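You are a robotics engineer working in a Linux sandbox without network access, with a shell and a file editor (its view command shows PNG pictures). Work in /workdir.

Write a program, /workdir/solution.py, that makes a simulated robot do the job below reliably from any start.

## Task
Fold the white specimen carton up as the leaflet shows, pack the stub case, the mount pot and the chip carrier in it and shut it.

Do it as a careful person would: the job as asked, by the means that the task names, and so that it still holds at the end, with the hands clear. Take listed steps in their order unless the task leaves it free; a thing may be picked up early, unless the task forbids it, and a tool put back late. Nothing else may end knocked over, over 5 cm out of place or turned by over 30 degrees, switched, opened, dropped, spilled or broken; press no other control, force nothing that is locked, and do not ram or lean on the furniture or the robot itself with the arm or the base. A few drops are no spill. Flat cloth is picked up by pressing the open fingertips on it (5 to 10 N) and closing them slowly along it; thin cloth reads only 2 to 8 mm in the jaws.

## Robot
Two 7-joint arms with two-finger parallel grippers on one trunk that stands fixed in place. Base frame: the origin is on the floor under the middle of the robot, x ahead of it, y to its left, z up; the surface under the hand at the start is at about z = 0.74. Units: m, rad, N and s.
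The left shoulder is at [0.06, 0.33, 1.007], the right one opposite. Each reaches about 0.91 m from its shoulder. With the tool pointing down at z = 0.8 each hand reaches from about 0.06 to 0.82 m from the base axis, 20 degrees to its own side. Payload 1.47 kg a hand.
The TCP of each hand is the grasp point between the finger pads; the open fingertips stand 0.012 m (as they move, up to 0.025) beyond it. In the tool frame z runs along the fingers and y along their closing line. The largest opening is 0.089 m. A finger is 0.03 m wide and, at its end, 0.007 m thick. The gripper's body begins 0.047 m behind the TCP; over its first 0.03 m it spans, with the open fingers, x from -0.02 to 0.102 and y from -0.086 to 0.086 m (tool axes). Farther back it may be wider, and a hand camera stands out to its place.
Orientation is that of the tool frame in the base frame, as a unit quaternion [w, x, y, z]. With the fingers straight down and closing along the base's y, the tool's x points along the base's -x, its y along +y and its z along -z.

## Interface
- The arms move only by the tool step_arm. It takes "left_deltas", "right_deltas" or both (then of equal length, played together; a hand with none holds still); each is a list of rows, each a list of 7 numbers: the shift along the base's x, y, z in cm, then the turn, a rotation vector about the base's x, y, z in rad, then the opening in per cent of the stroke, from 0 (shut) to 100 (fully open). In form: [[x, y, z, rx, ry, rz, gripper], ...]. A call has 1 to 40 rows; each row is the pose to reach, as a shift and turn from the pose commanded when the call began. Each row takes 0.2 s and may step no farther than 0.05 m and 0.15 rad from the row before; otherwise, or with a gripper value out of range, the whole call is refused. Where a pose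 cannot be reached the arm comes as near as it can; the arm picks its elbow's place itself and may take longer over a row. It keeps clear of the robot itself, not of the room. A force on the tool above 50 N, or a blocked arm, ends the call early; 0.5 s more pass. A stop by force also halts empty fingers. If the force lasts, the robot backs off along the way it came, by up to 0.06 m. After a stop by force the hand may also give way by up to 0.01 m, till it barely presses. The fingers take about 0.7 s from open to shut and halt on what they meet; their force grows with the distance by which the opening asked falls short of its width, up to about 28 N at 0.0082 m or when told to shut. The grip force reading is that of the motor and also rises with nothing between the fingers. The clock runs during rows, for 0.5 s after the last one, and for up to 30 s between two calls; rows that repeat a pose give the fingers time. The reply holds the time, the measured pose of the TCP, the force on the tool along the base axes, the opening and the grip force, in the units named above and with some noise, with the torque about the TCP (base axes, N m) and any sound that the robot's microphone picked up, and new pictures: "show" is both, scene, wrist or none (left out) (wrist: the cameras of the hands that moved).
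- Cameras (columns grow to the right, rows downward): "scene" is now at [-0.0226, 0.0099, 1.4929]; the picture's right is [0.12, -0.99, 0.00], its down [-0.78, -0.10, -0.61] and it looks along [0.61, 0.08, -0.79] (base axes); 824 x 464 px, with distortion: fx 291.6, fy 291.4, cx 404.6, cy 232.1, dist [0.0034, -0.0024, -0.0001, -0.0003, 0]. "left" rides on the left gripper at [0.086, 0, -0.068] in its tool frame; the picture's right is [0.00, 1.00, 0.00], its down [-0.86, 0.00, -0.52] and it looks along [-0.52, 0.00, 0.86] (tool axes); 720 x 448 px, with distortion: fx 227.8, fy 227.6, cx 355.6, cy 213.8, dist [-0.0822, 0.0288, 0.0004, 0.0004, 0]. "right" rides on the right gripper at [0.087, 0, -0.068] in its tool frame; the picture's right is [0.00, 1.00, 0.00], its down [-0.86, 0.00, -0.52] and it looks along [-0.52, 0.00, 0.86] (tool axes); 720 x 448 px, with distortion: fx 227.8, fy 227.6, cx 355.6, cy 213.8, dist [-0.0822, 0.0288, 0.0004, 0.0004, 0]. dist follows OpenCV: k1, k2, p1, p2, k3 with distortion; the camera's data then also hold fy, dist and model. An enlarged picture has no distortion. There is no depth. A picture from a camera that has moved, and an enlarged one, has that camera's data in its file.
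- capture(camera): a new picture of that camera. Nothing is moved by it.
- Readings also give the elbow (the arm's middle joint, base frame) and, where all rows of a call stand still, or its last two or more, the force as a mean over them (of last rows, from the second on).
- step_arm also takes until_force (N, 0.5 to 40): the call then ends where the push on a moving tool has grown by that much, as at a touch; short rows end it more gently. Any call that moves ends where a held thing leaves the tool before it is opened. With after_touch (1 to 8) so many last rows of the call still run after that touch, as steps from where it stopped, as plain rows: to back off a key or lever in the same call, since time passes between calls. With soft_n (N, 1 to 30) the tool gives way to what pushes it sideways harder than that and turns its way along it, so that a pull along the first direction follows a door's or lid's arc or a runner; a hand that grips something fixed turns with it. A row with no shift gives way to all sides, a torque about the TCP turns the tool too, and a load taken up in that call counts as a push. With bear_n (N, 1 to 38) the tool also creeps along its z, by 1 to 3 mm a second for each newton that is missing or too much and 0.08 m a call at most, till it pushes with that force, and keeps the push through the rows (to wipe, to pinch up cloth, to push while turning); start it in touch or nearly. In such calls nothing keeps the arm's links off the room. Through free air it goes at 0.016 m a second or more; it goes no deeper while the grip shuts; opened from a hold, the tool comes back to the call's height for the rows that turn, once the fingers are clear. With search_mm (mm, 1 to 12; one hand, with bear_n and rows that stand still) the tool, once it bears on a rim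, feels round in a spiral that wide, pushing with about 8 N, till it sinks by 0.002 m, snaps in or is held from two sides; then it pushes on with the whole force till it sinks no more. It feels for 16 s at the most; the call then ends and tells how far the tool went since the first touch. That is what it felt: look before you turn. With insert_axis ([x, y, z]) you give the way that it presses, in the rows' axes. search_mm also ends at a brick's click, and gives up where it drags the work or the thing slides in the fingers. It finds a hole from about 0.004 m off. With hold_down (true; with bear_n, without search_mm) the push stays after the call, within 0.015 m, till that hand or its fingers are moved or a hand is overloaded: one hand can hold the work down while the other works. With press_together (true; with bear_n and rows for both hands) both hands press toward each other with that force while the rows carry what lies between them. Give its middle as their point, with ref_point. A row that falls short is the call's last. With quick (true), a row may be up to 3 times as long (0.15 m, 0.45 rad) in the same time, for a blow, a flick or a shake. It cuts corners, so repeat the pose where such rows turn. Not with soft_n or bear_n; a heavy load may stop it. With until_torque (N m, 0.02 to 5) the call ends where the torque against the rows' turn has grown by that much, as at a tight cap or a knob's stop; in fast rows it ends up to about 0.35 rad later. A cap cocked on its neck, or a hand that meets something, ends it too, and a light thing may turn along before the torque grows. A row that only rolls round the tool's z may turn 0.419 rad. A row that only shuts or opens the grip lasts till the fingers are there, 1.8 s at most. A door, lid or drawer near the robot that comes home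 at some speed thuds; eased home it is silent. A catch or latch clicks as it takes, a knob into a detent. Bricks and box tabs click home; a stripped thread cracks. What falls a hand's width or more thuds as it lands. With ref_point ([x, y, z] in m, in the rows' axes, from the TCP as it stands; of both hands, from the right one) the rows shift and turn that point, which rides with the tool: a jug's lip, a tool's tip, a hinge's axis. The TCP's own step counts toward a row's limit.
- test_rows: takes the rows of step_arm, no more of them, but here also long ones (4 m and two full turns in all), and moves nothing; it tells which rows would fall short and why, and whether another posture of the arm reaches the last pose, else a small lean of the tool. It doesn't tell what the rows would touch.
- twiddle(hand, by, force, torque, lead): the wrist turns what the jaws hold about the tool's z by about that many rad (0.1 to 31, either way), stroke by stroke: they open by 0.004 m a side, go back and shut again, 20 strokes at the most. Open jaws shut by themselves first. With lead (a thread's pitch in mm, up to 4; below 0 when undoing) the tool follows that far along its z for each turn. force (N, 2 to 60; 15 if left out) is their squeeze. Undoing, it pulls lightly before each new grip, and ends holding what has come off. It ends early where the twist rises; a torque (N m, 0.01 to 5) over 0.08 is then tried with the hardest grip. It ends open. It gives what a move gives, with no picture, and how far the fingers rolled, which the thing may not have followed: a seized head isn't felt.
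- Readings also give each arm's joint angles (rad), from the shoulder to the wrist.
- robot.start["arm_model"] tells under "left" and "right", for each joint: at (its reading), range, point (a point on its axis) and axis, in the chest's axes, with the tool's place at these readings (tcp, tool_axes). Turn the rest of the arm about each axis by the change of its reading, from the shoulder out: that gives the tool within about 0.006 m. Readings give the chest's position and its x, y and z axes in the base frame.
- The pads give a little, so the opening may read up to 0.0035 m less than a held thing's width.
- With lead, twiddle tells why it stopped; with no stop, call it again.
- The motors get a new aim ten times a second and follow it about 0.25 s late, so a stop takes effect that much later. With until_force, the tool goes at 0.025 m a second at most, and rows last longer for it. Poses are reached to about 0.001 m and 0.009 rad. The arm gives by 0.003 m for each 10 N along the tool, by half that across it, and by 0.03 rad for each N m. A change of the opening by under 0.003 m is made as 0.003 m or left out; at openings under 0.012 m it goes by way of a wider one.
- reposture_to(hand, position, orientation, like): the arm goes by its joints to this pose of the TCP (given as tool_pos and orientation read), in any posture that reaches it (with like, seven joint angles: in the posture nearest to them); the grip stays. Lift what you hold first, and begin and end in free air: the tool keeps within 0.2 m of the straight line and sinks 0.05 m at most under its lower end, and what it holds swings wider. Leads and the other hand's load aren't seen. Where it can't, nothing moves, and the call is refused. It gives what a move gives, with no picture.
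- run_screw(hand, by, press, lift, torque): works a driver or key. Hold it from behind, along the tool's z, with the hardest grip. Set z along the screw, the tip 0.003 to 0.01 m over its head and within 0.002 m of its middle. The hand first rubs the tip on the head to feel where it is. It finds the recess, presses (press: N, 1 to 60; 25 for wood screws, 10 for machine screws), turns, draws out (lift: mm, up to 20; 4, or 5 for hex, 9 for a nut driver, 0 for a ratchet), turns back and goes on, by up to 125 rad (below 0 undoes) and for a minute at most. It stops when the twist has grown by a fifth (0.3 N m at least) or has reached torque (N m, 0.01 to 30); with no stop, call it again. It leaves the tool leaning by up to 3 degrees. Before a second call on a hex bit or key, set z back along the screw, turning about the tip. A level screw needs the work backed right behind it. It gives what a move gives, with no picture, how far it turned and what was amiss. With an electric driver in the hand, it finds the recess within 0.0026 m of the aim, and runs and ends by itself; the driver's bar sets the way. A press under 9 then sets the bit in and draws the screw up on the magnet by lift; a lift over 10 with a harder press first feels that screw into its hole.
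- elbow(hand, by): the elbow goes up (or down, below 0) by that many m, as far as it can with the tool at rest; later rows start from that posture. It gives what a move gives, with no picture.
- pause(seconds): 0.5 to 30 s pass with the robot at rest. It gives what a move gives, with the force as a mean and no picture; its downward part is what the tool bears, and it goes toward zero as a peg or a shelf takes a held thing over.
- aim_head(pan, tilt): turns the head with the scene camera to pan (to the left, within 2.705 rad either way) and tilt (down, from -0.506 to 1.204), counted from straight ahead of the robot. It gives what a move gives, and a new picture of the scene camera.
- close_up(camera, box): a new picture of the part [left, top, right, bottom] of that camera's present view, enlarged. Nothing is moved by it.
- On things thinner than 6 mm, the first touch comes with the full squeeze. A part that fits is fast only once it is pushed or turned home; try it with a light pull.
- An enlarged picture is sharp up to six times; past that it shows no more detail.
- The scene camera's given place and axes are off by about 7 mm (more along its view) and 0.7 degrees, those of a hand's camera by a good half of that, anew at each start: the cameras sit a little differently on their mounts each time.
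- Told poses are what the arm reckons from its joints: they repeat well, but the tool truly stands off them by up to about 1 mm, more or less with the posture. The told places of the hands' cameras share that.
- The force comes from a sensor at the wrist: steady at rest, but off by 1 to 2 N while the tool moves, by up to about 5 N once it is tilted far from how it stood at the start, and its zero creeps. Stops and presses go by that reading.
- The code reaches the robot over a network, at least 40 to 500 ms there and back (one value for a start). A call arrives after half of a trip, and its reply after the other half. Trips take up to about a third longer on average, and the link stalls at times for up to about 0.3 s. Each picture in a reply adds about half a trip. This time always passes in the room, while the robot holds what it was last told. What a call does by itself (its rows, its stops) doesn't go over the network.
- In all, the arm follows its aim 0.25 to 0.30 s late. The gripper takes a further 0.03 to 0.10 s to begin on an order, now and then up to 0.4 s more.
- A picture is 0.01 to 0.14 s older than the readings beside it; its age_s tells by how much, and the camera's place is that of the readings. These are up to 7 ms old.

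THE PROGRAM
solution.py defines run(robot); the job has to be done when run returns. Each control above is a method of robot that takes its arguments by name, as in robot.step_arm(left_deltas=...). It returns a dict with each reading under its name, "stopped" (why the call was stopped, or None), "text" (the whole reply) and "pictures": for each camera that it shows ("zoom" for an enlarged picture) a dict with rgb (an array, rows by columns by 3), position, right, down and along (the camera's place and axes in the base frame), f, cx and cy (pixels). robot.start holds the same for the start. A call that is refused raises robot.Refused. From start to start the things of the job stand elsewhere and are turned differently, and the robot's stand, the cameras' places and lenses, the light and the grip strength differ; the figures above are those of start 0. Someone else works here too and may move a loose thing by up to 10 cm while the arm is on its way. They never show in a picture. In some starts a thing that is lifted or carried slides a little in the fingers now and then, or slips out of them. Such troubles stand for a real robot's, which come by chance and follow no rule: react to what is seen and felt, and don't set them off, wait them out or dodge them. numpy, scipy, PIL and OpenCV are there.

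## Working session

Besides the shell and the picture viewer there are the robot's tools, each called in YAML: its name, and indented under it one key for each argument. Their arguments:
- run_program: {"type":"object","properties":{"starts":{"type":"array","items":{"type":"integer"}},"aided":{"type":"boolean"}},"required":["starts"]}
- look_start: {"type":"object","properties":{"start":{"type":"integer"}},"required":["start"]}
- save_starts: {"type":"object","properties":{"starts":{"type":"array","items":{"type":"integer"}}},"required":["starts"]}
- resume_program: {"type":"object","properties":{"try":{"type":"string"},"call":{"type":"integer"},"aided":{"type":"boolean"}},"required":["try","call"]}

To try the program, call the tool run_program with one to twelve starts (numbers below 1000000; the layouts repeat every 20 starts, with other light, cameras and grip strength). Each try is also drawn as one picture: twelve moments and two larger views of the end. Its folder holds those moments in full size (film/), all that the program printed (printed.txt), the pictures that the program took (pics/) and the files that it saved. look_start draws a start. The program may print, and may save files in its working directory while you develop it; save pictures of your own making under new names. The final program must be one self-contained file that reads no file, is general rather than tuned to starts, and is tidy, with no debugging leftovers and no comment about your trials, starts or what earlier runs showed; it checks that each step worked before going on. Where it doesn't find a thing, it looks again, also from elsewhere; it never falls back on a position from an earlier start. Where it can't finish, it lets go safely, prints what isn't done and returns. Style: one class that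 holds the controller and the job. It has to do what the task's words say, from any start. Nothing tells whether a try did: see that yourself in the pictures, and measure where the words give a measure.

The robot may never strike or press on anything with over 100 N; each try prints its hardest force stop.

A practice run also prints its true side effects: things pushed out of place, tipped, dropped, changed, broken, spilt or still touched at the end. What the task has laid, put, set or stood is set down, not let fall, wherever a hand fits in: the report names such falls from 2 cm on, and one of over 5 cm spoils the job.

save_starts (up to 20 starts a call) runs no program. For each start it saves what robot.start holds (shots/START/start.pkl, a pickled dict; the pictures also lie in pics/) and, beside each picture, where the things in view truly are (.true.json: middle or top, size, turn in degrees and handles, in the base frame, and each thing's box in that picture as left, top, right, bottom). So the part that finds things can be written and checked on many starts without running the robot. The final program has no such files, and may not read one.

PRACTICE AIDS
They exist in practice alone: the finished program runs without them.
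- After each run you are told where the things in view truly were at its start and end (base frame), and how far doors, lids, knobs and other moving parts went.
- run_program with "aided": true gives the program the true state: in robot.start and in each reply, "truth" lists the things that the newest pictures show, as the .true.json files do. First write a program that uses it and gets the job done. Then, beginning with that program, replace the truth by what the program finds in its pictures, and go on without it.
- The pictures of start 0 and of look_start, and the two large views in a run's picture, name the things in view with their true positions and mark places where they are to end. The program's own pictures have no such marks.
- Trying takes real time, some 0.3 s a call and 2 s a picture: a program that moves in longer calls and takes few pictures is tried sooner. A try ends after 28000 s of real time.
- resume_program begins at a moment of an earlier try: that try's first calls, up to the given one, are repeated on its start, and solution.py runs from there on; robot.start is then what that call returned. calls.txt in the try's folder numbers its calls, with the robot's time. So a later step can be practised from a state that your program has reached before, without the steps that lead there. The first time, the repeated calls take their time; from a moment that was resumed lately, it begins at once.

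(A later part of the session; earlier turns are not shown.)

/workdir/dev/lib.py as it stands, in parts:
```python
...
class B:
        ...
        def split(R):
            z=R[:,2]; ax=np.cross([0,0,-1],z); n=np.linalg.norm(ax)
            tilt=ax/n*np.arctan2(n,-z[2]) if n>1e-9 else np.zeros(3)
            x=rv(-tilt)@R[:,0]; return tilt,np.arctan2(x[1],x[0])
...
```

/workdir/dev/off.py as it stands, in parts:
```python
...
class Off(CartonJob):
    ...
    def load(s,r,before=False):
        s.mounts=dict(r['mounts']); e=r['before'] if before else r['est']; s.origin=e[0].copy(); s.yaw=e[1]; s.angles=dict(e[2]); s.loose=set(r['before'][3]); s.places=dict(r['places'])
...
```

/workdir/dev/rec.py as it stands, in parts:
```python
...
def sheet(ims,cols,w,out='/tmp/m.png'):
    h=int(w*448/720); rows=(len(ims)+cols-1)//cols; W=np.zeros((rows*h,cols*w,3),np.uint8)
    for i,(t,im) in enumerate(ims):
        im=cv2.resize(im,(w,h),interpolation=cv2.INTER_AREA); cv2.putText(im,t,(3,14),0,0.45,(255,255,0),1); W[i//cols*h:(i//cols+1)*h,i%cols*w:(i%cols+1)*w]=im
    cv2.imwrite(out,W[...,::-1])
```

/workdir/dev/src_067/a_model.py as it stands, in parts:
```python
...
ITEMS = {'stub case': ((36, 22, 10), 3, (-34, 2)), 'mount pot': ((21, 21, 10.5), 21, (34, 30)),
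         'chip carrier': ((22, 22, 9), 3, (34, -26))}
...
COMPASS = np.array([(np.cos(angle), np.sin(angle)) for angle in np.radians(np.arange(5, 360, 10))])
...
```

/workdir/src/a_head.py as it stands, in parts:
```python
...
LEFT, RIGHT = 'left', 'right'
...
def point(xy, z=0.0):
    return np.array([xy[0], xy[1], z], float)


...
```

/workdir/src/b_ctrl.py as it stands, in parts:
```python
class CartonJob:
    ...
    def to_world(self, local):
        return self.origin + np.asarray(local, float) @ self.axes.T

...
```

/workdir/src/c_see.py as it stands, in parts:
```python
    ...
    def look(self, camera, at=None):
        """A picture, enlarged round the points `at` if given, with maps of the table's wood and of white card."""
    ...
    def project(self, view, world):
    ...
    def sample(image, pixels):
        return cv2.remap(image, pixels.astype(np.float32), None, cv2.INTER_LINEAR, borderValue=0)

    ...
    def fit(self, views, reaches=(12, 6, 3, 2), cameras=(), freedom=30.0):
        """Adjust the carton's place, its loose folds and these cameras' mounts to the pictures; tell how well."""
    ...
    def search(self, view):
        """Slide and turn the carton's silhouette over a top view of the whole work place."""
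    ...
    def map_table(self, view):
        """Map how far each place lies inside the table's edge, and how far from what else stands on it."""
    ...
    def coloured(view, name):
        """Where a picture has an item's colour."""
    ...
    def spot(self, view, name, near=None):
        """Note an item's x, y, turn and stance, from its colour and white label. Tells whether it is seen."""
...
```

View /tmp/m.png

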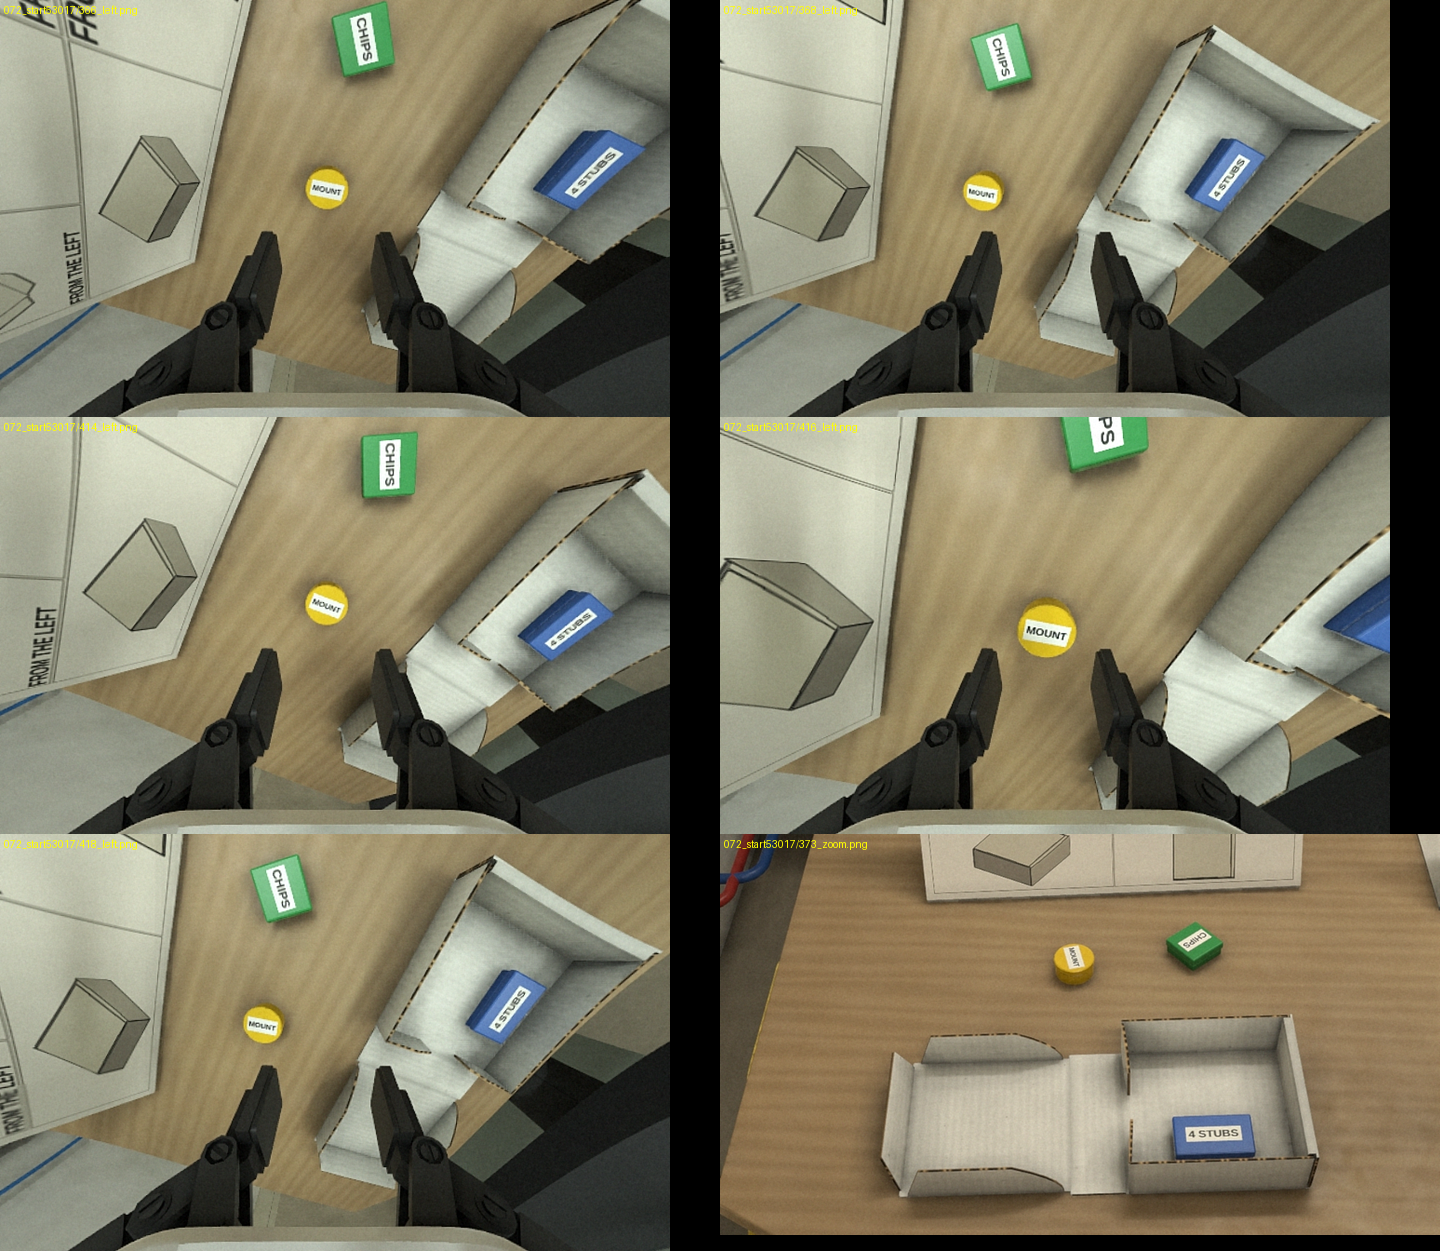

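```bash
cd /workdir/dev; cat > t16.py <<'E'
from off import *
import json
from PIL import Image
def pic(f):
    p=json.load(open(f[:-4]+'.json')); p['rgb']=np.array(Image.open(f).convert('RGB')); return p
def view(s,f):
    s.pic=pic(f); c=f.split('_')[-1][:-4]
    return s.look(c)
if __name__=='__main__':
  ims=[]
  for n in (366,368,414,416,418):
    s=Off(); s.origin=np.array([540.,-100,740]); f='/workdir/runs/072_start53017/pics/%d_left.png'%n
    v=view(s,f); ok=s.spot(v,'mount pot',np.array([735.,31,0]))
    print(n,ok,'wood',v['wood'],[(d[0].round(),round(d[1],2)) for d in s.debug[:1]])
    for d in s.debug[:1]:
        top=point(d[0],761); px=s.project(v,top+9*np.insert(COMPASS,2,0,axis=1))[None]
        w=s.sample(v['card'],px)/(s.sample(v['red'],px)+8); print(np.percentile(w,75),w.max(), 'pure white',(255/v['wood']-255)/.48/263)
    ims.append((str(n),np.uint8(np.dstack([s.coloured(v,'mount pot')]*3)*255)))
  sheet(ims,2,720)
E
python3 t16.py
```

```text
366 False wood 0.6143456697463989 [(array([ 798.,  114., 1630.]), np.float64(14.4))]
0.05224618 0.10692577 pure white 1.2680273041903263
368 False wood 0.619077205657959 [(array([ 748.,  129., 1515.]), np.float64(2.32))]
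0.013601052 0.053557273 pure white 1.242897580111528
414 True wood 0.6159740090370178 [(array([ 790.,  127., 1610.]), np.float64(14.27))]
0.027878938 0.09550203 pure white 1.2593354404826849
416 False wood 0.6134355664253235 [(array([  703.,   139., -1425.]), np.float64(5.08))]
0.0052828058 0.053463954 pure white 1.2729054203746868
418 False wood 0.6177759170532227 [(array([  652.,   174., -1295.]), np.float64(2.83))]
0.024563331 0.05540874 pure white 1.249770496072739
```

View /tmp/m.png

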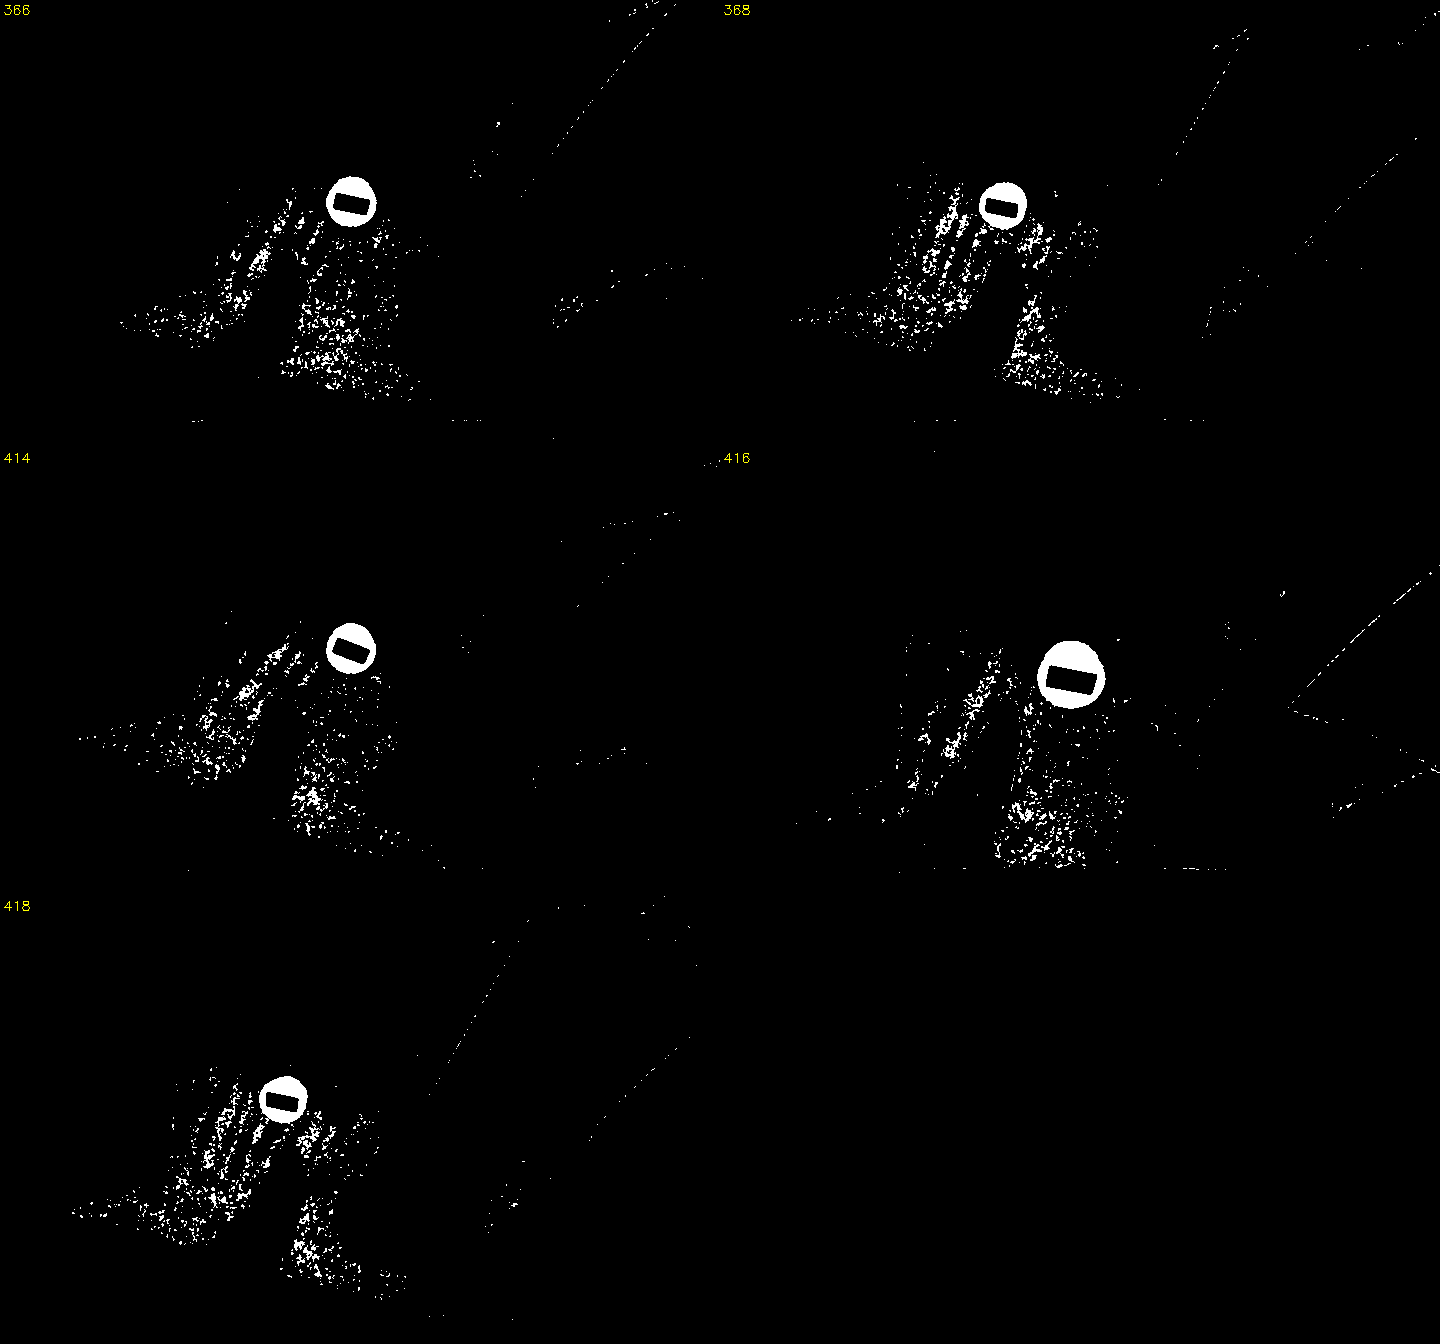

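```bash
cd /workdir/dev; cat > t17.py <<'E'
from t16 import *
import glob
for run in sorted(glob.glob('/workdir/runs/06[89]_*')+glob.glob('/workdir/runs/072_*')):
    out=[]
    for c in('left','right','scene'):
        fs=sorted(glob.glob(run+'/pics/*_%s.png'%c))[::6]; G=[];W=[]
        for f in fs:
            s=Off(); v=view(s,f); r,g,b=np.moveaxis(cv2.blur(v['rgb'],(5,5)),-1,0)
            m=v['table']>0.5
            G.append(np.median((g/(r+1))[m])/v['wood']**.45); W.append(v['wood'])
        out.append('%s wood %.2f (%.2f..%.2f) g %.3f (%.3f..%.3f)'%(c[0],np.median(W),min(W),max(W),np.median(G),min(G),max(G)))
    print(run[14:].replace('start',''),' | '.join(out))
E
python3 t17.py; head -30 /workdir/runs/072_start53017/calls.txt | cut -c1-200
```

```text
068_100 l wood 0.57 (0.55..0.58) g 1.049 (1.043..1.063) | r wood 0.62 (0.60..0.63) g 1.078 (1.071..1.086) | s wood 0.56 (0.55..0.61) g 1.066 (1.058..1.069)
068_1068 l wood 0.59 (0.58..0.61) g 1.077 (1.062..1.084) | r wood 0.53 (0.53..0.55) g 1.069 (1.063..1.080) | s wood 0.58 (0.56..0.60) g 1.074 (1.071..1.082)
068_1189 l wood 0.50 (0.48..0.51) g 1.050 (1.040..1.057) | r wood 0.60 (0.58..0.61) g 1.105 (1.102..1.108) | s wood 0.51 (0.50..0.52) g 1.053 (1.051..1.059)
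068_221 l wood 0.57 (0.56..0.58) g 1.064 (1.049..1.076) | r wood 0.55 (0.54..0.57) g 1.057 (1.055..1.069) | s wood 0.58 (0.57..0.60) g 1.060 (1.057..1.079)
068_342 l wood 0.49 (0.47..0.50) g 1.047 (1.036..1.054) | r wood 0.52 (0.51..0.54) g 1.058 (1.054..1.066) | s wood 0.57 (0.56..0.59) g 1.050 (1.049..1.076)
068_463 l wood 0.60 (0.57..0.60) g 1.040 (1.020..1.051) | r wood 0.58 (0.58..0.61) g 1.049 (1.043..1.060) | s wood 0.64 (0.62..0.68) g 1.081 (1.065..1.089)
068_584 l wood 0.58 (0.55..0.59) g 1.075 (1.060..1.092) | r wood 0.61 (0.60..0.64) g 1.087 (1.076..1.095) | s wood 0.68 (0.66..0.71) g 1.045 (1.024..1.052)
068_705 l wood 0.56 (0.54..0.57) g 1.054 (1.047..1.068) | r wood 0.53 (0.51..0.54) g 1.054 (1.051..1.060) | s wood 0.58 (0.57..0.59) g 1.062 (1.060..1.066)
068_826 l wood 0.57 (0.56..0.58) g 1.083 (1.070..1.092) | r wood 0.54 (0.53..0.56) g 1.062 (1.058..1.072) | s wood 0.57 (0.57..0.60) g 1.084 (1.073..1.094)
068_947 l wood 0.57 (0.55..0.58) g 1.047 (1.037..1.054) | r wood 0.61 (0.60..0.62) g 1.058 (1.052..1.065) | s wood 0.60 (0.59..0.63) g 1.028 (1.022..1.036)
069_10878 l wood 0.61 (0.60..0.63) g 1.028 (1.019..1.035) | r wood 0.48 (0.46..0.50) g 1.007 (0.997..1.022) | s wood 0.62 (0.62..0.64) g 1.035 (1.029..1.076)
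069_11999 l wood 0.52 (0.50..0.54) g 1.045 (1.030..1.055) | r wood 0.59 (0.58..0.60) g 1.061 (1.054..1.069) | s wood 0.59 (0.58..0.60) g 1.055 (1.049..1.058)
069_2010 l wood 0.58 (0.56..0.59) g 1.059 (1.052..1.065) | r wood 0.60 (0.59..0.62) g 1.059 (1.051..1.068) | s wood 0.65 (0.63..0.68) g 1.086 (1.070..1.095)
069_3131 l wood 0.53 (0.52..0.55) g 1.046 (1.028..1.054) | r wood 0.51 (0.50..0.52) g 1.039 (1.036..1.044) | s wood 0.54 (0.53..0.56) g 1.033 (1.024..1.040)
069_4252 l wood 0.60 (0.59..0.62) g 1.069 (1.059..1.082) | r wood 0.56 (0.55..0.58) g 1.061 (1.052..1.066) | s wood 0.66 (0.64..0.71) g 1.104 (1.079..1.112)
069_5373 l wood 0.57 (0.56..0.59) g 1.048 (1.040..1.055) | r wood 0.59 (0.56..0.60) g 1.040 (1.036..1.051) | s wood 0.59 (0.58..0.61) g 1.052 (1.050..1.082)
069_6494 l wood 0.54 (0.52..0.55) g 1.070 (1.061..1.079) | r wood 0.53 (0.52..0.54) g 1.075 (1.065..1.087) | s wood 0.56 (0.55..0.60) g 1.093 (1.079..1.101)
069_7515 l wood 0.56 (0.55..0.57) g 1.066 (1.051..1.074) | r wood 0.56 (0.55..0.57) g 1.048 (1.045..1.057) | s wood 0.59 (0.58..0.60) g 1.056 (1.047..1.061)
069_8636 l wood 0.58 (0.57..0.59) g 1.044 (1.032..1.057) | r wood 0.56 (0.54..0.59) g 1.049 (1.039..1.060) | s wood 0.62 (0.61..0.63) g 1.044 (1.040..1.050)
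069_9757 l wood 0.59 (0.56..0.60) g 1.042 (1.031..1.057) | r wood 0.58 (0.56..0.61) g 1.043 (1.034..1.049) | s wood 0.67 (0.66..0.71) g 1.073 (1.062..1.077)
072_108019 l wood 0.54 (0.52..0.55) g 1.050 (1.034..1.059) | r wood 0.56 (0.55..0.57) g 1.064 (1.061..1.079) | s wood 0.58 (0.57..0.59) g 1.037 (1.031..1.044)
072_119014 l wood 0.55 (0.54..0.56) g 1.062 (1.055..1.074) | r wood 0.55 (0.54..0.56) g 1.072 (1.066..1.076) | s wood 0.56 (0.55..0.62) g 1.063 (1.053..1.083)
072_20012 l wood 0.54 (0.53..0.56) g 1.071 (1.061..1.080) | r wood 0.56 (0.54..0.57) g 1.092 (1.089..1.098) | s wood 0.55 (0.54..0.57) g 1.095 (1.084..1.102)
072_31008 l wood 0.57 (0.55..0.58) g 1.078 (1.061..1.095) | r wood 0.56 (0.55..0.57) g 1.082 (1.074..1.088) | s wood 0.58 (0.57..0.61) g 1.071 (1.062..1.080)
072_42013 l wood 0.56 (0.54..0.58) g 1.056 (1.041..1.062) | r wood 0.57 (0.55..0.58) g 1.045 (1.040..1.059) | s wood 0.58 (0.57..0.61) g 1.058 (1.052..1.077)
072_53017 l wood 0.62 (0.60..0.64) g 1.107 (1.089..1.114) | r wood 0.58 (0.56..0.61) g 1.088 (1.082..1.097) | s wood 0.59 (0.58..0.61) g 1.087 (1.080..1.096)
072_64000 l wood 0.61 (0.60..0.62) g 1.028 (1.022..1.037) | r wood 0.62 (0.62..0.64) g 1.046 (1.037..1.051) | s wood 0.63 (0.61..0.67) g 1.045 (1.028..1.062)
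072_75004 l wood 0.57 (0.55..0.58) g 1.055 (1.044..1.068) | r wood 0.61 (0.60..0.63) g 1.087 (1.081..1.096) | s wood 0.61 (0.60..0.62) g 1.070 (1.067..1.071)
072_86010 l wood 0.54 (0.52..0.55) g 1.072 (1.061..1.079) | r wood 0.51 (0.50..0.53) g 1.067 (1.058..1.073) | s wood 0.55 (0.54..0.58) g 1.071 (1.063..1.079)
072_97011 l wood 0.57 (0.55..0.57) g 1.060 (1.045..1.071) | r wood 0.58 (0.58..0.60) g 1.050 (1.044..1.055) | s wood 0.60 (0.59..0.62) g 1.041 (1.034..1.048)
1 2.2 s reposture_to
2 5.2 s reposture_to
3 6.5 s aim_head
4 7.0 s capture
5 10.7 s reposture_to
6 13.0 s step_arm
7 15.0 s step_arm
8 19.5 s step_arm
9 21.7 s step_arm
10 23.1 s reposture_to
11 28.3 s reposture_to
12 29.9 s step_arm
13 30.2 s capture
14 30.6 s capture
15 33.5 s reposture_to
16 36.3 s reposture_to
17 36.6 s capture
18 37.1 s capture
19 40.0 s reposture_to
20 42.8 s reposture_to
21 43.1 s capture
22 43.5 s capture
23 45.7 s reposture_to
24 50.6 s reposture_to
25 50.9 s capture
26 52.0 s capture
27 52.5 s close_up
28 57.2 s reposture_to
29 61.1 s reposture_to
30 61.3 s capture
```

```bash
cd /workdir; cp -r src dev/src_072; grep -n "'wood'\|'table'\|\['rgb'\]" src/[a-f]_*.py; ls shots shots/0 shots/0/pics; python3 -c "
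import json;d=json.load(open('shots/0/pics/000_scene.true.json'));print(str(d)[:1500])"; sed -n 1,60p src/b_ctrl.py; ls runs/072_start53017/pics | head -30 | tr '\n' ' '; cat runs/072_start53017/pics/034_zoom.json;  cat runs/072_start53017/pics/005_scene.json
```

```text
src/c_see.py:14:        rgb = cv2.GaussianBlur(view['rgb'].astype(np.float32), (0, 0), 0.7)
src/c_see.py:20:                'wood': wood, 'table': np.float32(table), 'card': np.maximum(blue / wood - red, 0) / 0.48}
src/c_see.py:106:        expected = usable & (outer == 0) & (self.sample(view['table'], (pixels + 5 * normals)[None])[0] > 0.9)
src/c_see.py:147:            bare = self.sample(view['table'], (pixels - 3 * normals)[None])[0] > 0.5
src/c_see.py:200:        wood = self.top_view(view, view['table'], *MAP) > 0.5
src/c_see.py:248:        red, green, blue = np.moveaxis(view['rgb'] / [1, view['wood'] ** 0.45, view['wood']], -1, 0)
src/d_fold.py:332:        colours = self.sample(view['rgb'], top).reshape(-1, 3)
src/f_job.py:23:        self.note('table')
shots:
0
1
10
11
12
13
14
15
16
17
18
19
2
3
4
5
6
7
8
9

shots/0:
pics
start.pkl

shots/0/pics:
000_left.json
000_left.png
000_left.true.json
000_right.json
000_right.png
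000_right.true.json
000_scene.json
000_scene.png
000_scene.true.json
{'time_s': 0.0, 'things': [{'name': 'white specimen carton', 'centre': [0.503, -0.01, 0.741], 'size': [0.163, 0.163, 0.003], 'yaw': 0.0, 'tilt': 0, 'foot_top_z': [0.74, 0.743], 'box': [401, 226, 457, 275]}, {'name': 'stub case', 'centre': [0.767, 0.145, 0.75], 'size': [0.072, 0.044, 0.02], 'yaw': -102.0, 'tilt': 0, 'foot_top_z': [0.74, 0.76], 'box': [382, 177, 405, 193]}, {'name': 'white specimen carton inside', 'top': [0.503, -0.008, 0.743], 'size': [0.136, 0.126], 'yaw': 0.0}, {'name': 'mount pot', 'centre': [0.737, -0.027, 0.75], 'size': [0.042, 0.042, 0.021], 'yaw': -111.0, 'tilt': 0, 'foot_top_z': [0.74, 0.761], 'box': [434, 188, 446, 200]}, {'name': 'chip carrier', 'centre': [0.727, -0.148, 0.749], 'size': [0.044, 0.044, 0.018], 'yaw': 54.0, 'tilt': 0, 'foot_top_z': [0.74, 0.758], 'box': [466, 192, 484, 207]}, {'name': 'white specimen carton inner wall', 'centre': [0.503, -0.17, 0.741], 'handles': [[0.503, -0.186, 0.741]], 'moves': 'turns', 'axis': [-1.0, 0.0, 0.0], 'pivot': [0.503, -0.146, 0.741], 'now': 0.0, 'shut_open': [90.0, 0.0], 'box': [475, 233, 493, 277]}, {'name': 'white specimen carton wall top', 'centre': [0.503, -0.143, 0.741], 'moves': 'turns', 'axis': [-1.0, 0.0, 0.0], 'pivot': [0.503, -0.14, 0.741], 'now': 0.0, 'shut_open': [90.0, 0.0], 'box': [473, 233, 476, 276]}, {'name': 'white specimen carton front wall', 'centre': [0.503, -0.116, 0.741], 'moves': 'turns', 'axis': [-1.0, 0.0, 0.0], 'pivot': [0.503, -0.092, 0.741], 'now': -0.0, 'shut_open': [90.0, 0.
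class CartonJob:
    def __init__(self, robot):
        self.robot = robot
        self.reply = robot.start
        self.arms = robot.start['arm_model']
        self.chest = np.array(robot.start['chest position'])
        self.aim = {}  # per hand: commanded position, rotation and opening
        self.pressing = {}  # per hand that holds the work down: its sideways correction
        for hand in (LEFT, RIGHT):
            self.aim[hand] = (None, None, min(STROKE, 1000 * self.reply[hand + '_grip_width']))
            self.sync(hand)
        self.origin = np.array([0.0, 0.0, 740.0])
        self.yaw = 0.0
        self.angles = dict.fromkeys(PANELS, 0.0)
        self.loose = set()  # folds whose angle is not held by anything
        self.mounts = {camera: np.zeros(6) for camera in ('scene', LEFT, RIGHT)}
        self.last = {}  # per camera: its latest whole picture
        self.places = {}  # per item: x, y and turn where it was last seen
        self.stances = dict.fromkeys(ITEMS, FLAT)
        self.held = None  # the item in a hand, that hand, and its pose over where it took the item
        self.fallen = set()  # items that have slipped out and not been set down since
        self.support = self.room = None
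        self.clicks = 0

    # ------------------------------------------------------------------ frames and readings

    @property
    def axes(self):
        return turn(UP, self.yaw)

    def to_world(self, local):
        return self.origin + np.asarray(local, float) @ self.axes.T

    def to_carton(self, world):
        return (np.asarray(world, float) - self.origin) @ self.axes

    def measured(self, hand):
        w, x, y, z = self.reply[hand + '_orientation']
        return 1000 * np.array(self.reply[hand + '_tool_pos']), Rotation.from_quat([x, y, z, w]).as_matrix()

    def from_shoulder(self, hand, world):
        """The level way from a hand's shoulder to these points."""
        return world[..., :2] - 1000 * (self.chest + self.arms[hand]['point'][0])[:2]

    def opening(self, hand):
        return 1000 * self.reply[hand + '_grip_width']

    def force(self, hand):
        return np.array(self.reply[hand + '_ft_force']) @ self.axes

    @staticmethod
    def finger_length(opening):
        return 25 - 12 * (opening / STROKE) ** 2

    def tip(self, hand):
        position, rotation = self.measured(hand)
        return self.to_carton(position + rotation[:, 2] * self.finger_length(self.opening(hand)))

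    def pose(self, tip, rotation, opening=0.0):
        """The hand's pose that puts the fingertips' middle at `tip`, given in the carton's frame."""
000_left.json 000_left.png 000_right.json 000_right.png 000_scene.json 000_scene.png 004_scene.json 004_scene.png 005_scene.json 005_scene.png 017_left.json 017_left.png 018_right.json 018_right.png 022_left.json 022_left.png 023_right.json 023_right.png 027_left.json 027_left.png 028_right.json 028_right.png 032_scene.json 032_scene.png 033_scene.json 033_scene.png 034_zoom.json 034_zoom.png 038_left.json 038_left.png {"position": [-0.0245, -0.0001, 1.4898], "right": [-0.0013, -1.0, 0.0], "down": [-0.8128, 0.0011, -0.5825], "along": [0.5825, -0.0008, -0.8128], "f": 1155.4, "cx": 439.0, "cy": 355.4, "age_s": 0.045}{"position": [-0.0245, -0.0001, 1.4898], "right": [-0.0013, -1.0, 0.0], "down": [-0.8128, 0.0011, -0.5825], "along": [0.5825, -0.0008, -0.8128], "f": 364.5, "cx": 404.6, "cy": 232.1, "fy": 364.3, "dist": [0.0034, -0.0024, -0.0001, -0.0003, 0], "model": "radial", "age_s": 0.038}
```

```bash
cd /workdir; sed -n 315,345p src/d_fold.py; cd dev; cat > t18.py <<'E'
# replay calibration of the unaided runs; store mounts
from t16 import *
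import glob
from multiprocessing import Pool
def one(run):
    fs=[f for f in sorted(glob.glob(run+'/pics/*.png')) if '000_' not in f.split('/')[-1]]
    iz=[i for i,f in enumerate(fs) if 'zoom' in f][0]
    s=Off(); v=view(s,fs[1]); s.search(v); q0=s.fit([v],(6,3,2))
    V=[view(s,f) for f in fs[iz-8:iz-1]]
    q=s.fit(V,(24,12,6,3,2),(LEFT,RIGHT,'scene'))
    v=view(s,fs[iz-1]); s.pic=pic(fs[iz]); z=s.look('scene',s.to_world([[0,0,0],[9,9,9]]))
    for n in ITEMS: s.spot(z,n)
    s.map_table(v)
    return run[14:],dict(q0=q0,q=q,mounts=s.mounts,origin=s.origin,yaw=s.yaw,places=s.places,room=s.room,support=s.support)
if __name__=='__main__':
    with Pool(2) as p: R=dict(p.map(one,sorted(glob.glob('/workdir/runs/06[89]_*')+glob.glob('/workdir/runs/072_*'))))
    pickle.dump(R,open('/tmp/cal_%s.pkl'%sys.argv[1],'wb'))
    for k,r in R.items(): print(k,round(r['q0'],2),round(r['q'],2),r['origin'].round(1),len(r['places']))
E
time python3 t18.py old
```

```text
        self.move(RIGHT, [self.shifted(RIGHT, shift) for shift in ((0, -2, 12), (0, -15, 20), (0, -90, 50))], step=8)

    def shut_lid(self):
        if self.angles['lid'] < 75:
            self.raise_lid()
            self.tuck_flap()
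        else:
            self.travel(LEFT, (0, 16), tool(FAR, (0, 20)))
            self.move(LEFT, [self.on_lid(90, 75, 66, 20)])
        self.move(LEFT, [self.on_lid(90, lid, 66, 20) for lid in (86, 87, 88, 88.7, 88.7, 88.7)], step=4)
        self.note('lid 90')
        self.move(LEFT, [self.shifted(LEFT, 6 * UP), self.shifted(LEFT, 40 * UP)], step=4)
        self.park()
        self.angles.update(SHUT)
        self.look('scene')
        view = self.look('scene', self.to_world(list(product((-130, 130), (-130, 230), (0, 190)))))
        top = self.project(view, self.to_world(np.moveaxis(np.mgrid[-65:66:3, -60:66:3, 52:53][..., 0], 0, -1)))
        colours = self.sample(view['rgb'], top).reshape(-1, 3)
        colours /= colours.sum(1, keepdims=True)
        coloured = np.mean(np.abs(colours - np.median(colours, axis=0)).max(1) > 0.06)
        self.note('coloured %.3f' % coloured)
        if coloured > 0.11:
            self.angles.update(SPRUNG)
            raise RuntimeError('the lid has sprung open')
        if self.fold_angle([view], 'lid') < 84:
            raise RuntimeError('the lid stands ajar')
        self.note('shut')
068_start100 1.0 0.99 [503.5  -9.3 740. ] 3
068_start1068 1.0 1.0 [ 346.9 -153.2  740. ] 3
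068_start1189 1.0 1.0 [354.8 -33.9 740. ] 3
068_start221 0.98 1.0 [428.6  57.9 740. ] 3
068_start342 1.0 1.0 [466.6  83.  740. ] 3
068_start463 1.0 1.0 [ 518.2 -118.3  740. ] 3
068_start584 1.0 1.0 [ 440.3 -130.7  740. ] 3
068_start705 1.0 1.0 [476.7   4.4 740. ] 3
068_start826 1.0 1.0 [ 505.7 -141.9  740. ] 3
068_start947 1.0 1.0 [402.2  92.2 740. ] 3
069_start10878 1.0 1.0 [382.9 -23.1 740. ] 3
069_start11999 1.0 1.0 [369.1  39.8 740. ] 3
069_start2010 1.0 1.0 [462.9   0.9 740. ] 3
069_start3131 1.0 1.0 [368.7 109.  740. ] 3
069_start4252 1.0 1.0 [554.8 -88.7 740. ] 3
069_start5373 1.0 1.0 [ 603.2 -213.7  740. ] 3
069_start6494 1.0 1.0 [550.6  80.2 740. ] 3
069_start7515 1.0 1.0 [375.5   7.9 740. ] 3
069_start8636 1.0 1.0 [379. -16. 740.] 3
069_start9757 1.0 1.0 [550.  -46.7 740. ] 3
072_start108019 1.0 1.0 [367.5  39.8 740. ] 3
072_start119014 1.0 1.0 [550.7  80.6 740. ] 3
072_start20012 1.0 1.0 [555.9 -88.7 740. ] 3
072_start31008 1.0 1.0 [ 346.8 -153.5  740. ] 3
072_start42013 1.0 1.0 [ 602.  -214.4  740. ] 3
072_start53017 1.0 1.0 [550.6 -46.3 740. ] 3
072_start64000 1.0 1.0 [502.9  -8.6 740. ] 3
072_start75004 1.0 1.0 [ 439.3 -131.3  740. ] 3
072_start86010 1.0 1.0 [462.5  -0.3 740. ] 3
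072_start97011 1.0 1.0 [367.5 108.2 740. ] 3
real	0m31.447s
user	0m53.936s
sys	0m2.342s
```

```bash
cd /workdir/dev; cat > t19.py <<'E'
from t16 import *
import glob,json
from multiprocessing import Pool
CAL=pickle.load(open('/tmp/cal_old.pkl','rb'))
TS={'mount pot':(0.0,0.04,0.08,0.12,0.16,0.22,0.3,0.4),'chip carrier':(0.1,0.2,0.3,0.4,0.5,0.7,1.0,1.3)}
class O(Off):
    def coloured(s,view,name):
        r,g,b=np.moveaxis(view['rgb'],-1,0); gg=np.median((g/(r+1))[view['table']>0])
        red,green,blue=r,g/gg,b/view['wood']; tint=2.7*green-1.7*red-blue
        if name[0]=='m': return np.float32((tint>s.t*red+8)&(blue<red)&(green<1.35/1.06*red*s.k))
        return np.float32((tint>s.t*red+8)&(green>1.42/1.06*red+5)&(blue<1.38*green))
def one(run):
    c=CAL[run]; n=int(run.split('start')[1])%20
    T={t['name']:np.r_[1000*np.array(t['centre'][:2]),t['yaw']] for cam in('scene','left','right') for t in json.load(open('/workdir/shots/%d/pics/000_%s.true.json'%(n,cam)))['things'] if t['name'] in ITEMS}
    out=[]
    for f in sorted(glob.glob('/workdir/runs/'+run+'/pics/*.png')):
        k=int(f.split('/')[-1][:3]); zoom='zoom' in f
        if 'scene' in f or (k<300 and not zoom): continue
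        s=O(); s.k=float(sys.argv[1]); s.mounts=c['mounts']; s.origin=c['origin']
        if zoom:
            view(s,f.rsplit('/',1)[0]+'/005_scene.png'); s.pic=pic(f); v=s.look('scene',s.to_world([[0,0,0],[9,9,9]]))
        else: v=view(s,f)
        for name in sys.argv[2:]:
            if name not in T: continue
            px=s.project(v,point(T[name],760))
            if not zoom and np.linalg.norm(px-[355,200])>130: continue
            E=[]
            for s.t in TS[name]:
                ok=s.spot(v,name,T[name]); E.append(np.linalg.norm((s.places[name]-T[name])[:2]) if ok else np.nan)
            if np.any(np.array(E)<12): out.append((name,zoom,run+'/%d'%k,E))
    return out
if __name__=='__main__':
    with Pool(2) as p: R=sum(p.map(one,CAL),[])
    for key in sorted({x[:2] for x in R}):
        L=[x for x in R if x[:2]==key]; E=np.array([x[3] for x in L])
        print(key,len(L),TS[key[0]]); print(' miss',np.isnan(E).sum(0),'rms',np.sqrt(np.nanmean(E**2,0)),'max',np.nanmax(E,0))
E
time python3 t19.py 1 'mount pot' 'chip carrier'; python3 t19.py 1.1 'mount pot'; python3 t19.py 0.92 'mount pot'
```

```text
multiprocessing.pool.RemoteTraceback: 
"""
Traceback (most recent call last):
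  File "/workdir/dev/t19.py", line 21, in one
    view(s,f.rsplit('/',1)[0]+'/005_scene.png'); s.pic=pic(f); v=s.look('scene',s.to_world([[0,0,0],[9,9,9]]))
    ~~~~^^^^^^^^^^^^^^^^^^^^^^^^^^^^^^^^^^^^^^^
  File "/workdir/dev/t16.py", line 7, in view
    s.pic=pic(f); c=f.split('_')[-1][:-4]
          ~~~^^^
  File "/workdir/dev/t16.py", line 5, in pic
    p=json.load(open(f[:-4]+'.json')); p['rgb']=np.array(Image.open(f).convert('RGB')); return p
                ~~~~^^^^^^^^^^^^^^^^
FileNotFoundError: [Errno 2] No such file or directory: '/workdir/runs/068_start342/pics/005_scene.json'
"""

The above exception was the direct cause of the following exception:

Traceback (most recent call last):
  File "/workdir/dev/t19.py", line 33, in <module>
    with Pool(2) as p: R=sum(p.map(one,CAL),[])
                             ~~~~~^^^^^^^^^
FileNotFoundError: [Errno 2] No such file or directory: '/workdir/runs/068_start342/pics/005_scene.json'

real	0m16.625s
user	0m20.714s
sys	0m1.333s
multiprocessing.pool.RemoteTraceback: 
"""
Traceback (most recent call last):
  File "/workdir/dev/t19.py", line 21, in one
    view(s,f.rsplit('/',1)[0]+'/005_scene.png'); s.pic=pic(f); v=s.look('scene',s.to_world([[0,0,0],[9,9,9]]))
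    ~~~~^^^^^^^^^^^^^^^^^^^^^^^^^^^^^^^^^^^^^^^
  File "/workdir/dev/t16.py", line 7, in view
    s.pic=pic(f); c=f.split('_')[-1][:-4]
          ~~~^^^
  File "/workdir/dev/t16.py", line 5, in pic
    p=json.load(open(f[:-4]+'.json')); p['rgb']=np.array(Image.open(f).convert('RGB')); return p
                ~~~~^^^^^^^^^^^^^^^^
FileNotFoundError: [Errno 2] No such file or directory: '/workdir/runs/068_start342/pics/005_scene.json'
"""

The above exception was the direct cause of the following exception:

Traceback (most recent call last):
  File "/workdir/dev/t19.py", line 33, in <module>
    with Pool(2) as p: R=sum(p.map(one,CAL),[])
                             ~~~~~^^^^^^^^^
FileNotFoundError: [Errno 2] No such file or directory: '/workdir/runs/068_start342/pics/005_scene.json'
multiprocessing.pool.RemoteTraceback: 
"""
Traceback (most recent call last):
  File "/workdir/dev/t19.py", line 21, in one
    view(s,f.rsplit('/',1)[0]+'/005_scene.png'); s.pic=pic(f); v=s.look('scene',s.to_world([[0,0,0],[9,9,9]]))
    ~~~~^^^^^^^^^^^^^^^^^^^^^^^^^^^^^^^^^^^^^^^
  File "/workdir/dev/t16.py", line 7, in view
    s.pic=pic(f); c=f.split('_')[-1][:-4]
          ~~~^^^
  File "/workdir/dev/t16.py", line 5, in pic
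    p=json.load(open(f[:-4]+'.json')); p['rgb']=np.array(Image.open(f).convert('RGB')); return p
                ~~~~^^^^^^^^^^^^^^^^
FileNotFoundError: [Errno 2] No such file or directory: '/workdir/runs/068_start342/pics/005_scene.json'
"""

The above exception was the direct cause of the following exception:

Traceback (most recent call last):
  File "/workdir/dev/t19.py", line 33, in <module>
    with Pool(2) as p: R=sum(p.map(one,CAL),[])
                             ~~~~~^^^^^^^^^
FileNotFoundError: [Errno 2] No such file or directory: '/workdir/runs/068_start342/pics/005_scene.json'
```

```bash
cd /workdir/dev; sed -i 's/005_scene/000_scene/' t19.py; (time python3 t19.py 1 'mount pot' 'chip carrier'; python3 t19.py 1.1 'mount pot'; python3 t19.py 0.92 'mount pot') 2>&1 | tail -30
```

```text
('chip carrier', False) 87 (0.1, 0.2, 0.3, 0.4, 0.5, 0.7, 1.0, 1.3)
 miss [0 0 0 0 0 0 1 8] rms [1.45 1.45 1.45 1.45 1.45 1.43 1.25 1.22] max [3.78 3.78 3.78 3.78 3.78 3.78 3.5  3.24]
('chip carrier', True) 39 (0.1, 0.2, 0.3, 0.4, 0.5, 0.7, 1.0, 1.3)
 miss [0 0 0 0 0 0 0 0] rms [1.6  1.6  1.6  1.6  1.6  1.6  1.52 1.53] max [2.99 2.99 2.99 2.99 2.99 2.99 2.79 2.68]
('mount pot', False) 82 (0.0, 0.04, 0.08, 0.12, 0.16, 0.22, 0.3, 0.4)
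 miss [ 0  0  0  0  0  0  3 10] rms [1.66 1.63 1.61 1.61 1.58 1.59 1.59 1.62] max [2.55 2.55 2.62 2.76 2.72 2.87 2.88 2.74]
('mount pot', True) 37 (0.0, 0.04, 0.08, 0.12, 0.16, 0.22, 0.3, 0.4)
 miss [3 0 0 0 0 0 0 1] rms [1.26 1.2  1.22 1.22 1.22 1.27 1.31 1.34] max [2.35 2.36 2.44 2.36 2.21 2.33 2.24 2.58]

real	0m51.720s
user	1m28.318s
sys	0m4.817s
('mount pot', False) 82 (0.0, 0.04, 0.08, 0.12, 0.16, 0.22, 0.3, 0.4)
 miss [ 0  0  0  0  0  0  3 10] rms [1.66 1.63 1.61 1.61 1.58 1.59 1.59 1.62] max [2.55 2.55 2.62 2.76 2.72 2.87 2.88 2.74]
('mount pot', True) 37 (0.0, 0.04, 0.08, 0.12, 0.16, 0.22, 0.3, 0.4)
 miss [3 0 0 0 0 0 0 1] rms [1.26 1.2  1.22 1.22 1.22 1.27 1.31 1.34] max [2.35 2.36 2.44 2.36 2.21 2.33 2.24 2.58]
('mount pot', False) 82 (0.0, 0.04, 0.08, 0.12, 0.16, 0.22, 0.3, 0.4)
 miss [ 0  0  0  0  0  0  3 10] rms [1.66 1.63 1.61 1.61 1.58 1.59 1.59 1.62] max [2.55 2.55 2.62 2.76 2.72 2.87 2.88 2.74]
('mount pot', True) 37 (0.0, 0.04, 0.08, 0.12, 0.16, 0.22, 0.3, 0.4)
 miss [3 0 0 0 0 0 0 1] rms [1.26 1.2  1.22 1.22 1.22 1.27 1.31 1.34] max [2.35 2.36 2.44 2.36 2.21 2.33 2.24 2.58]
```

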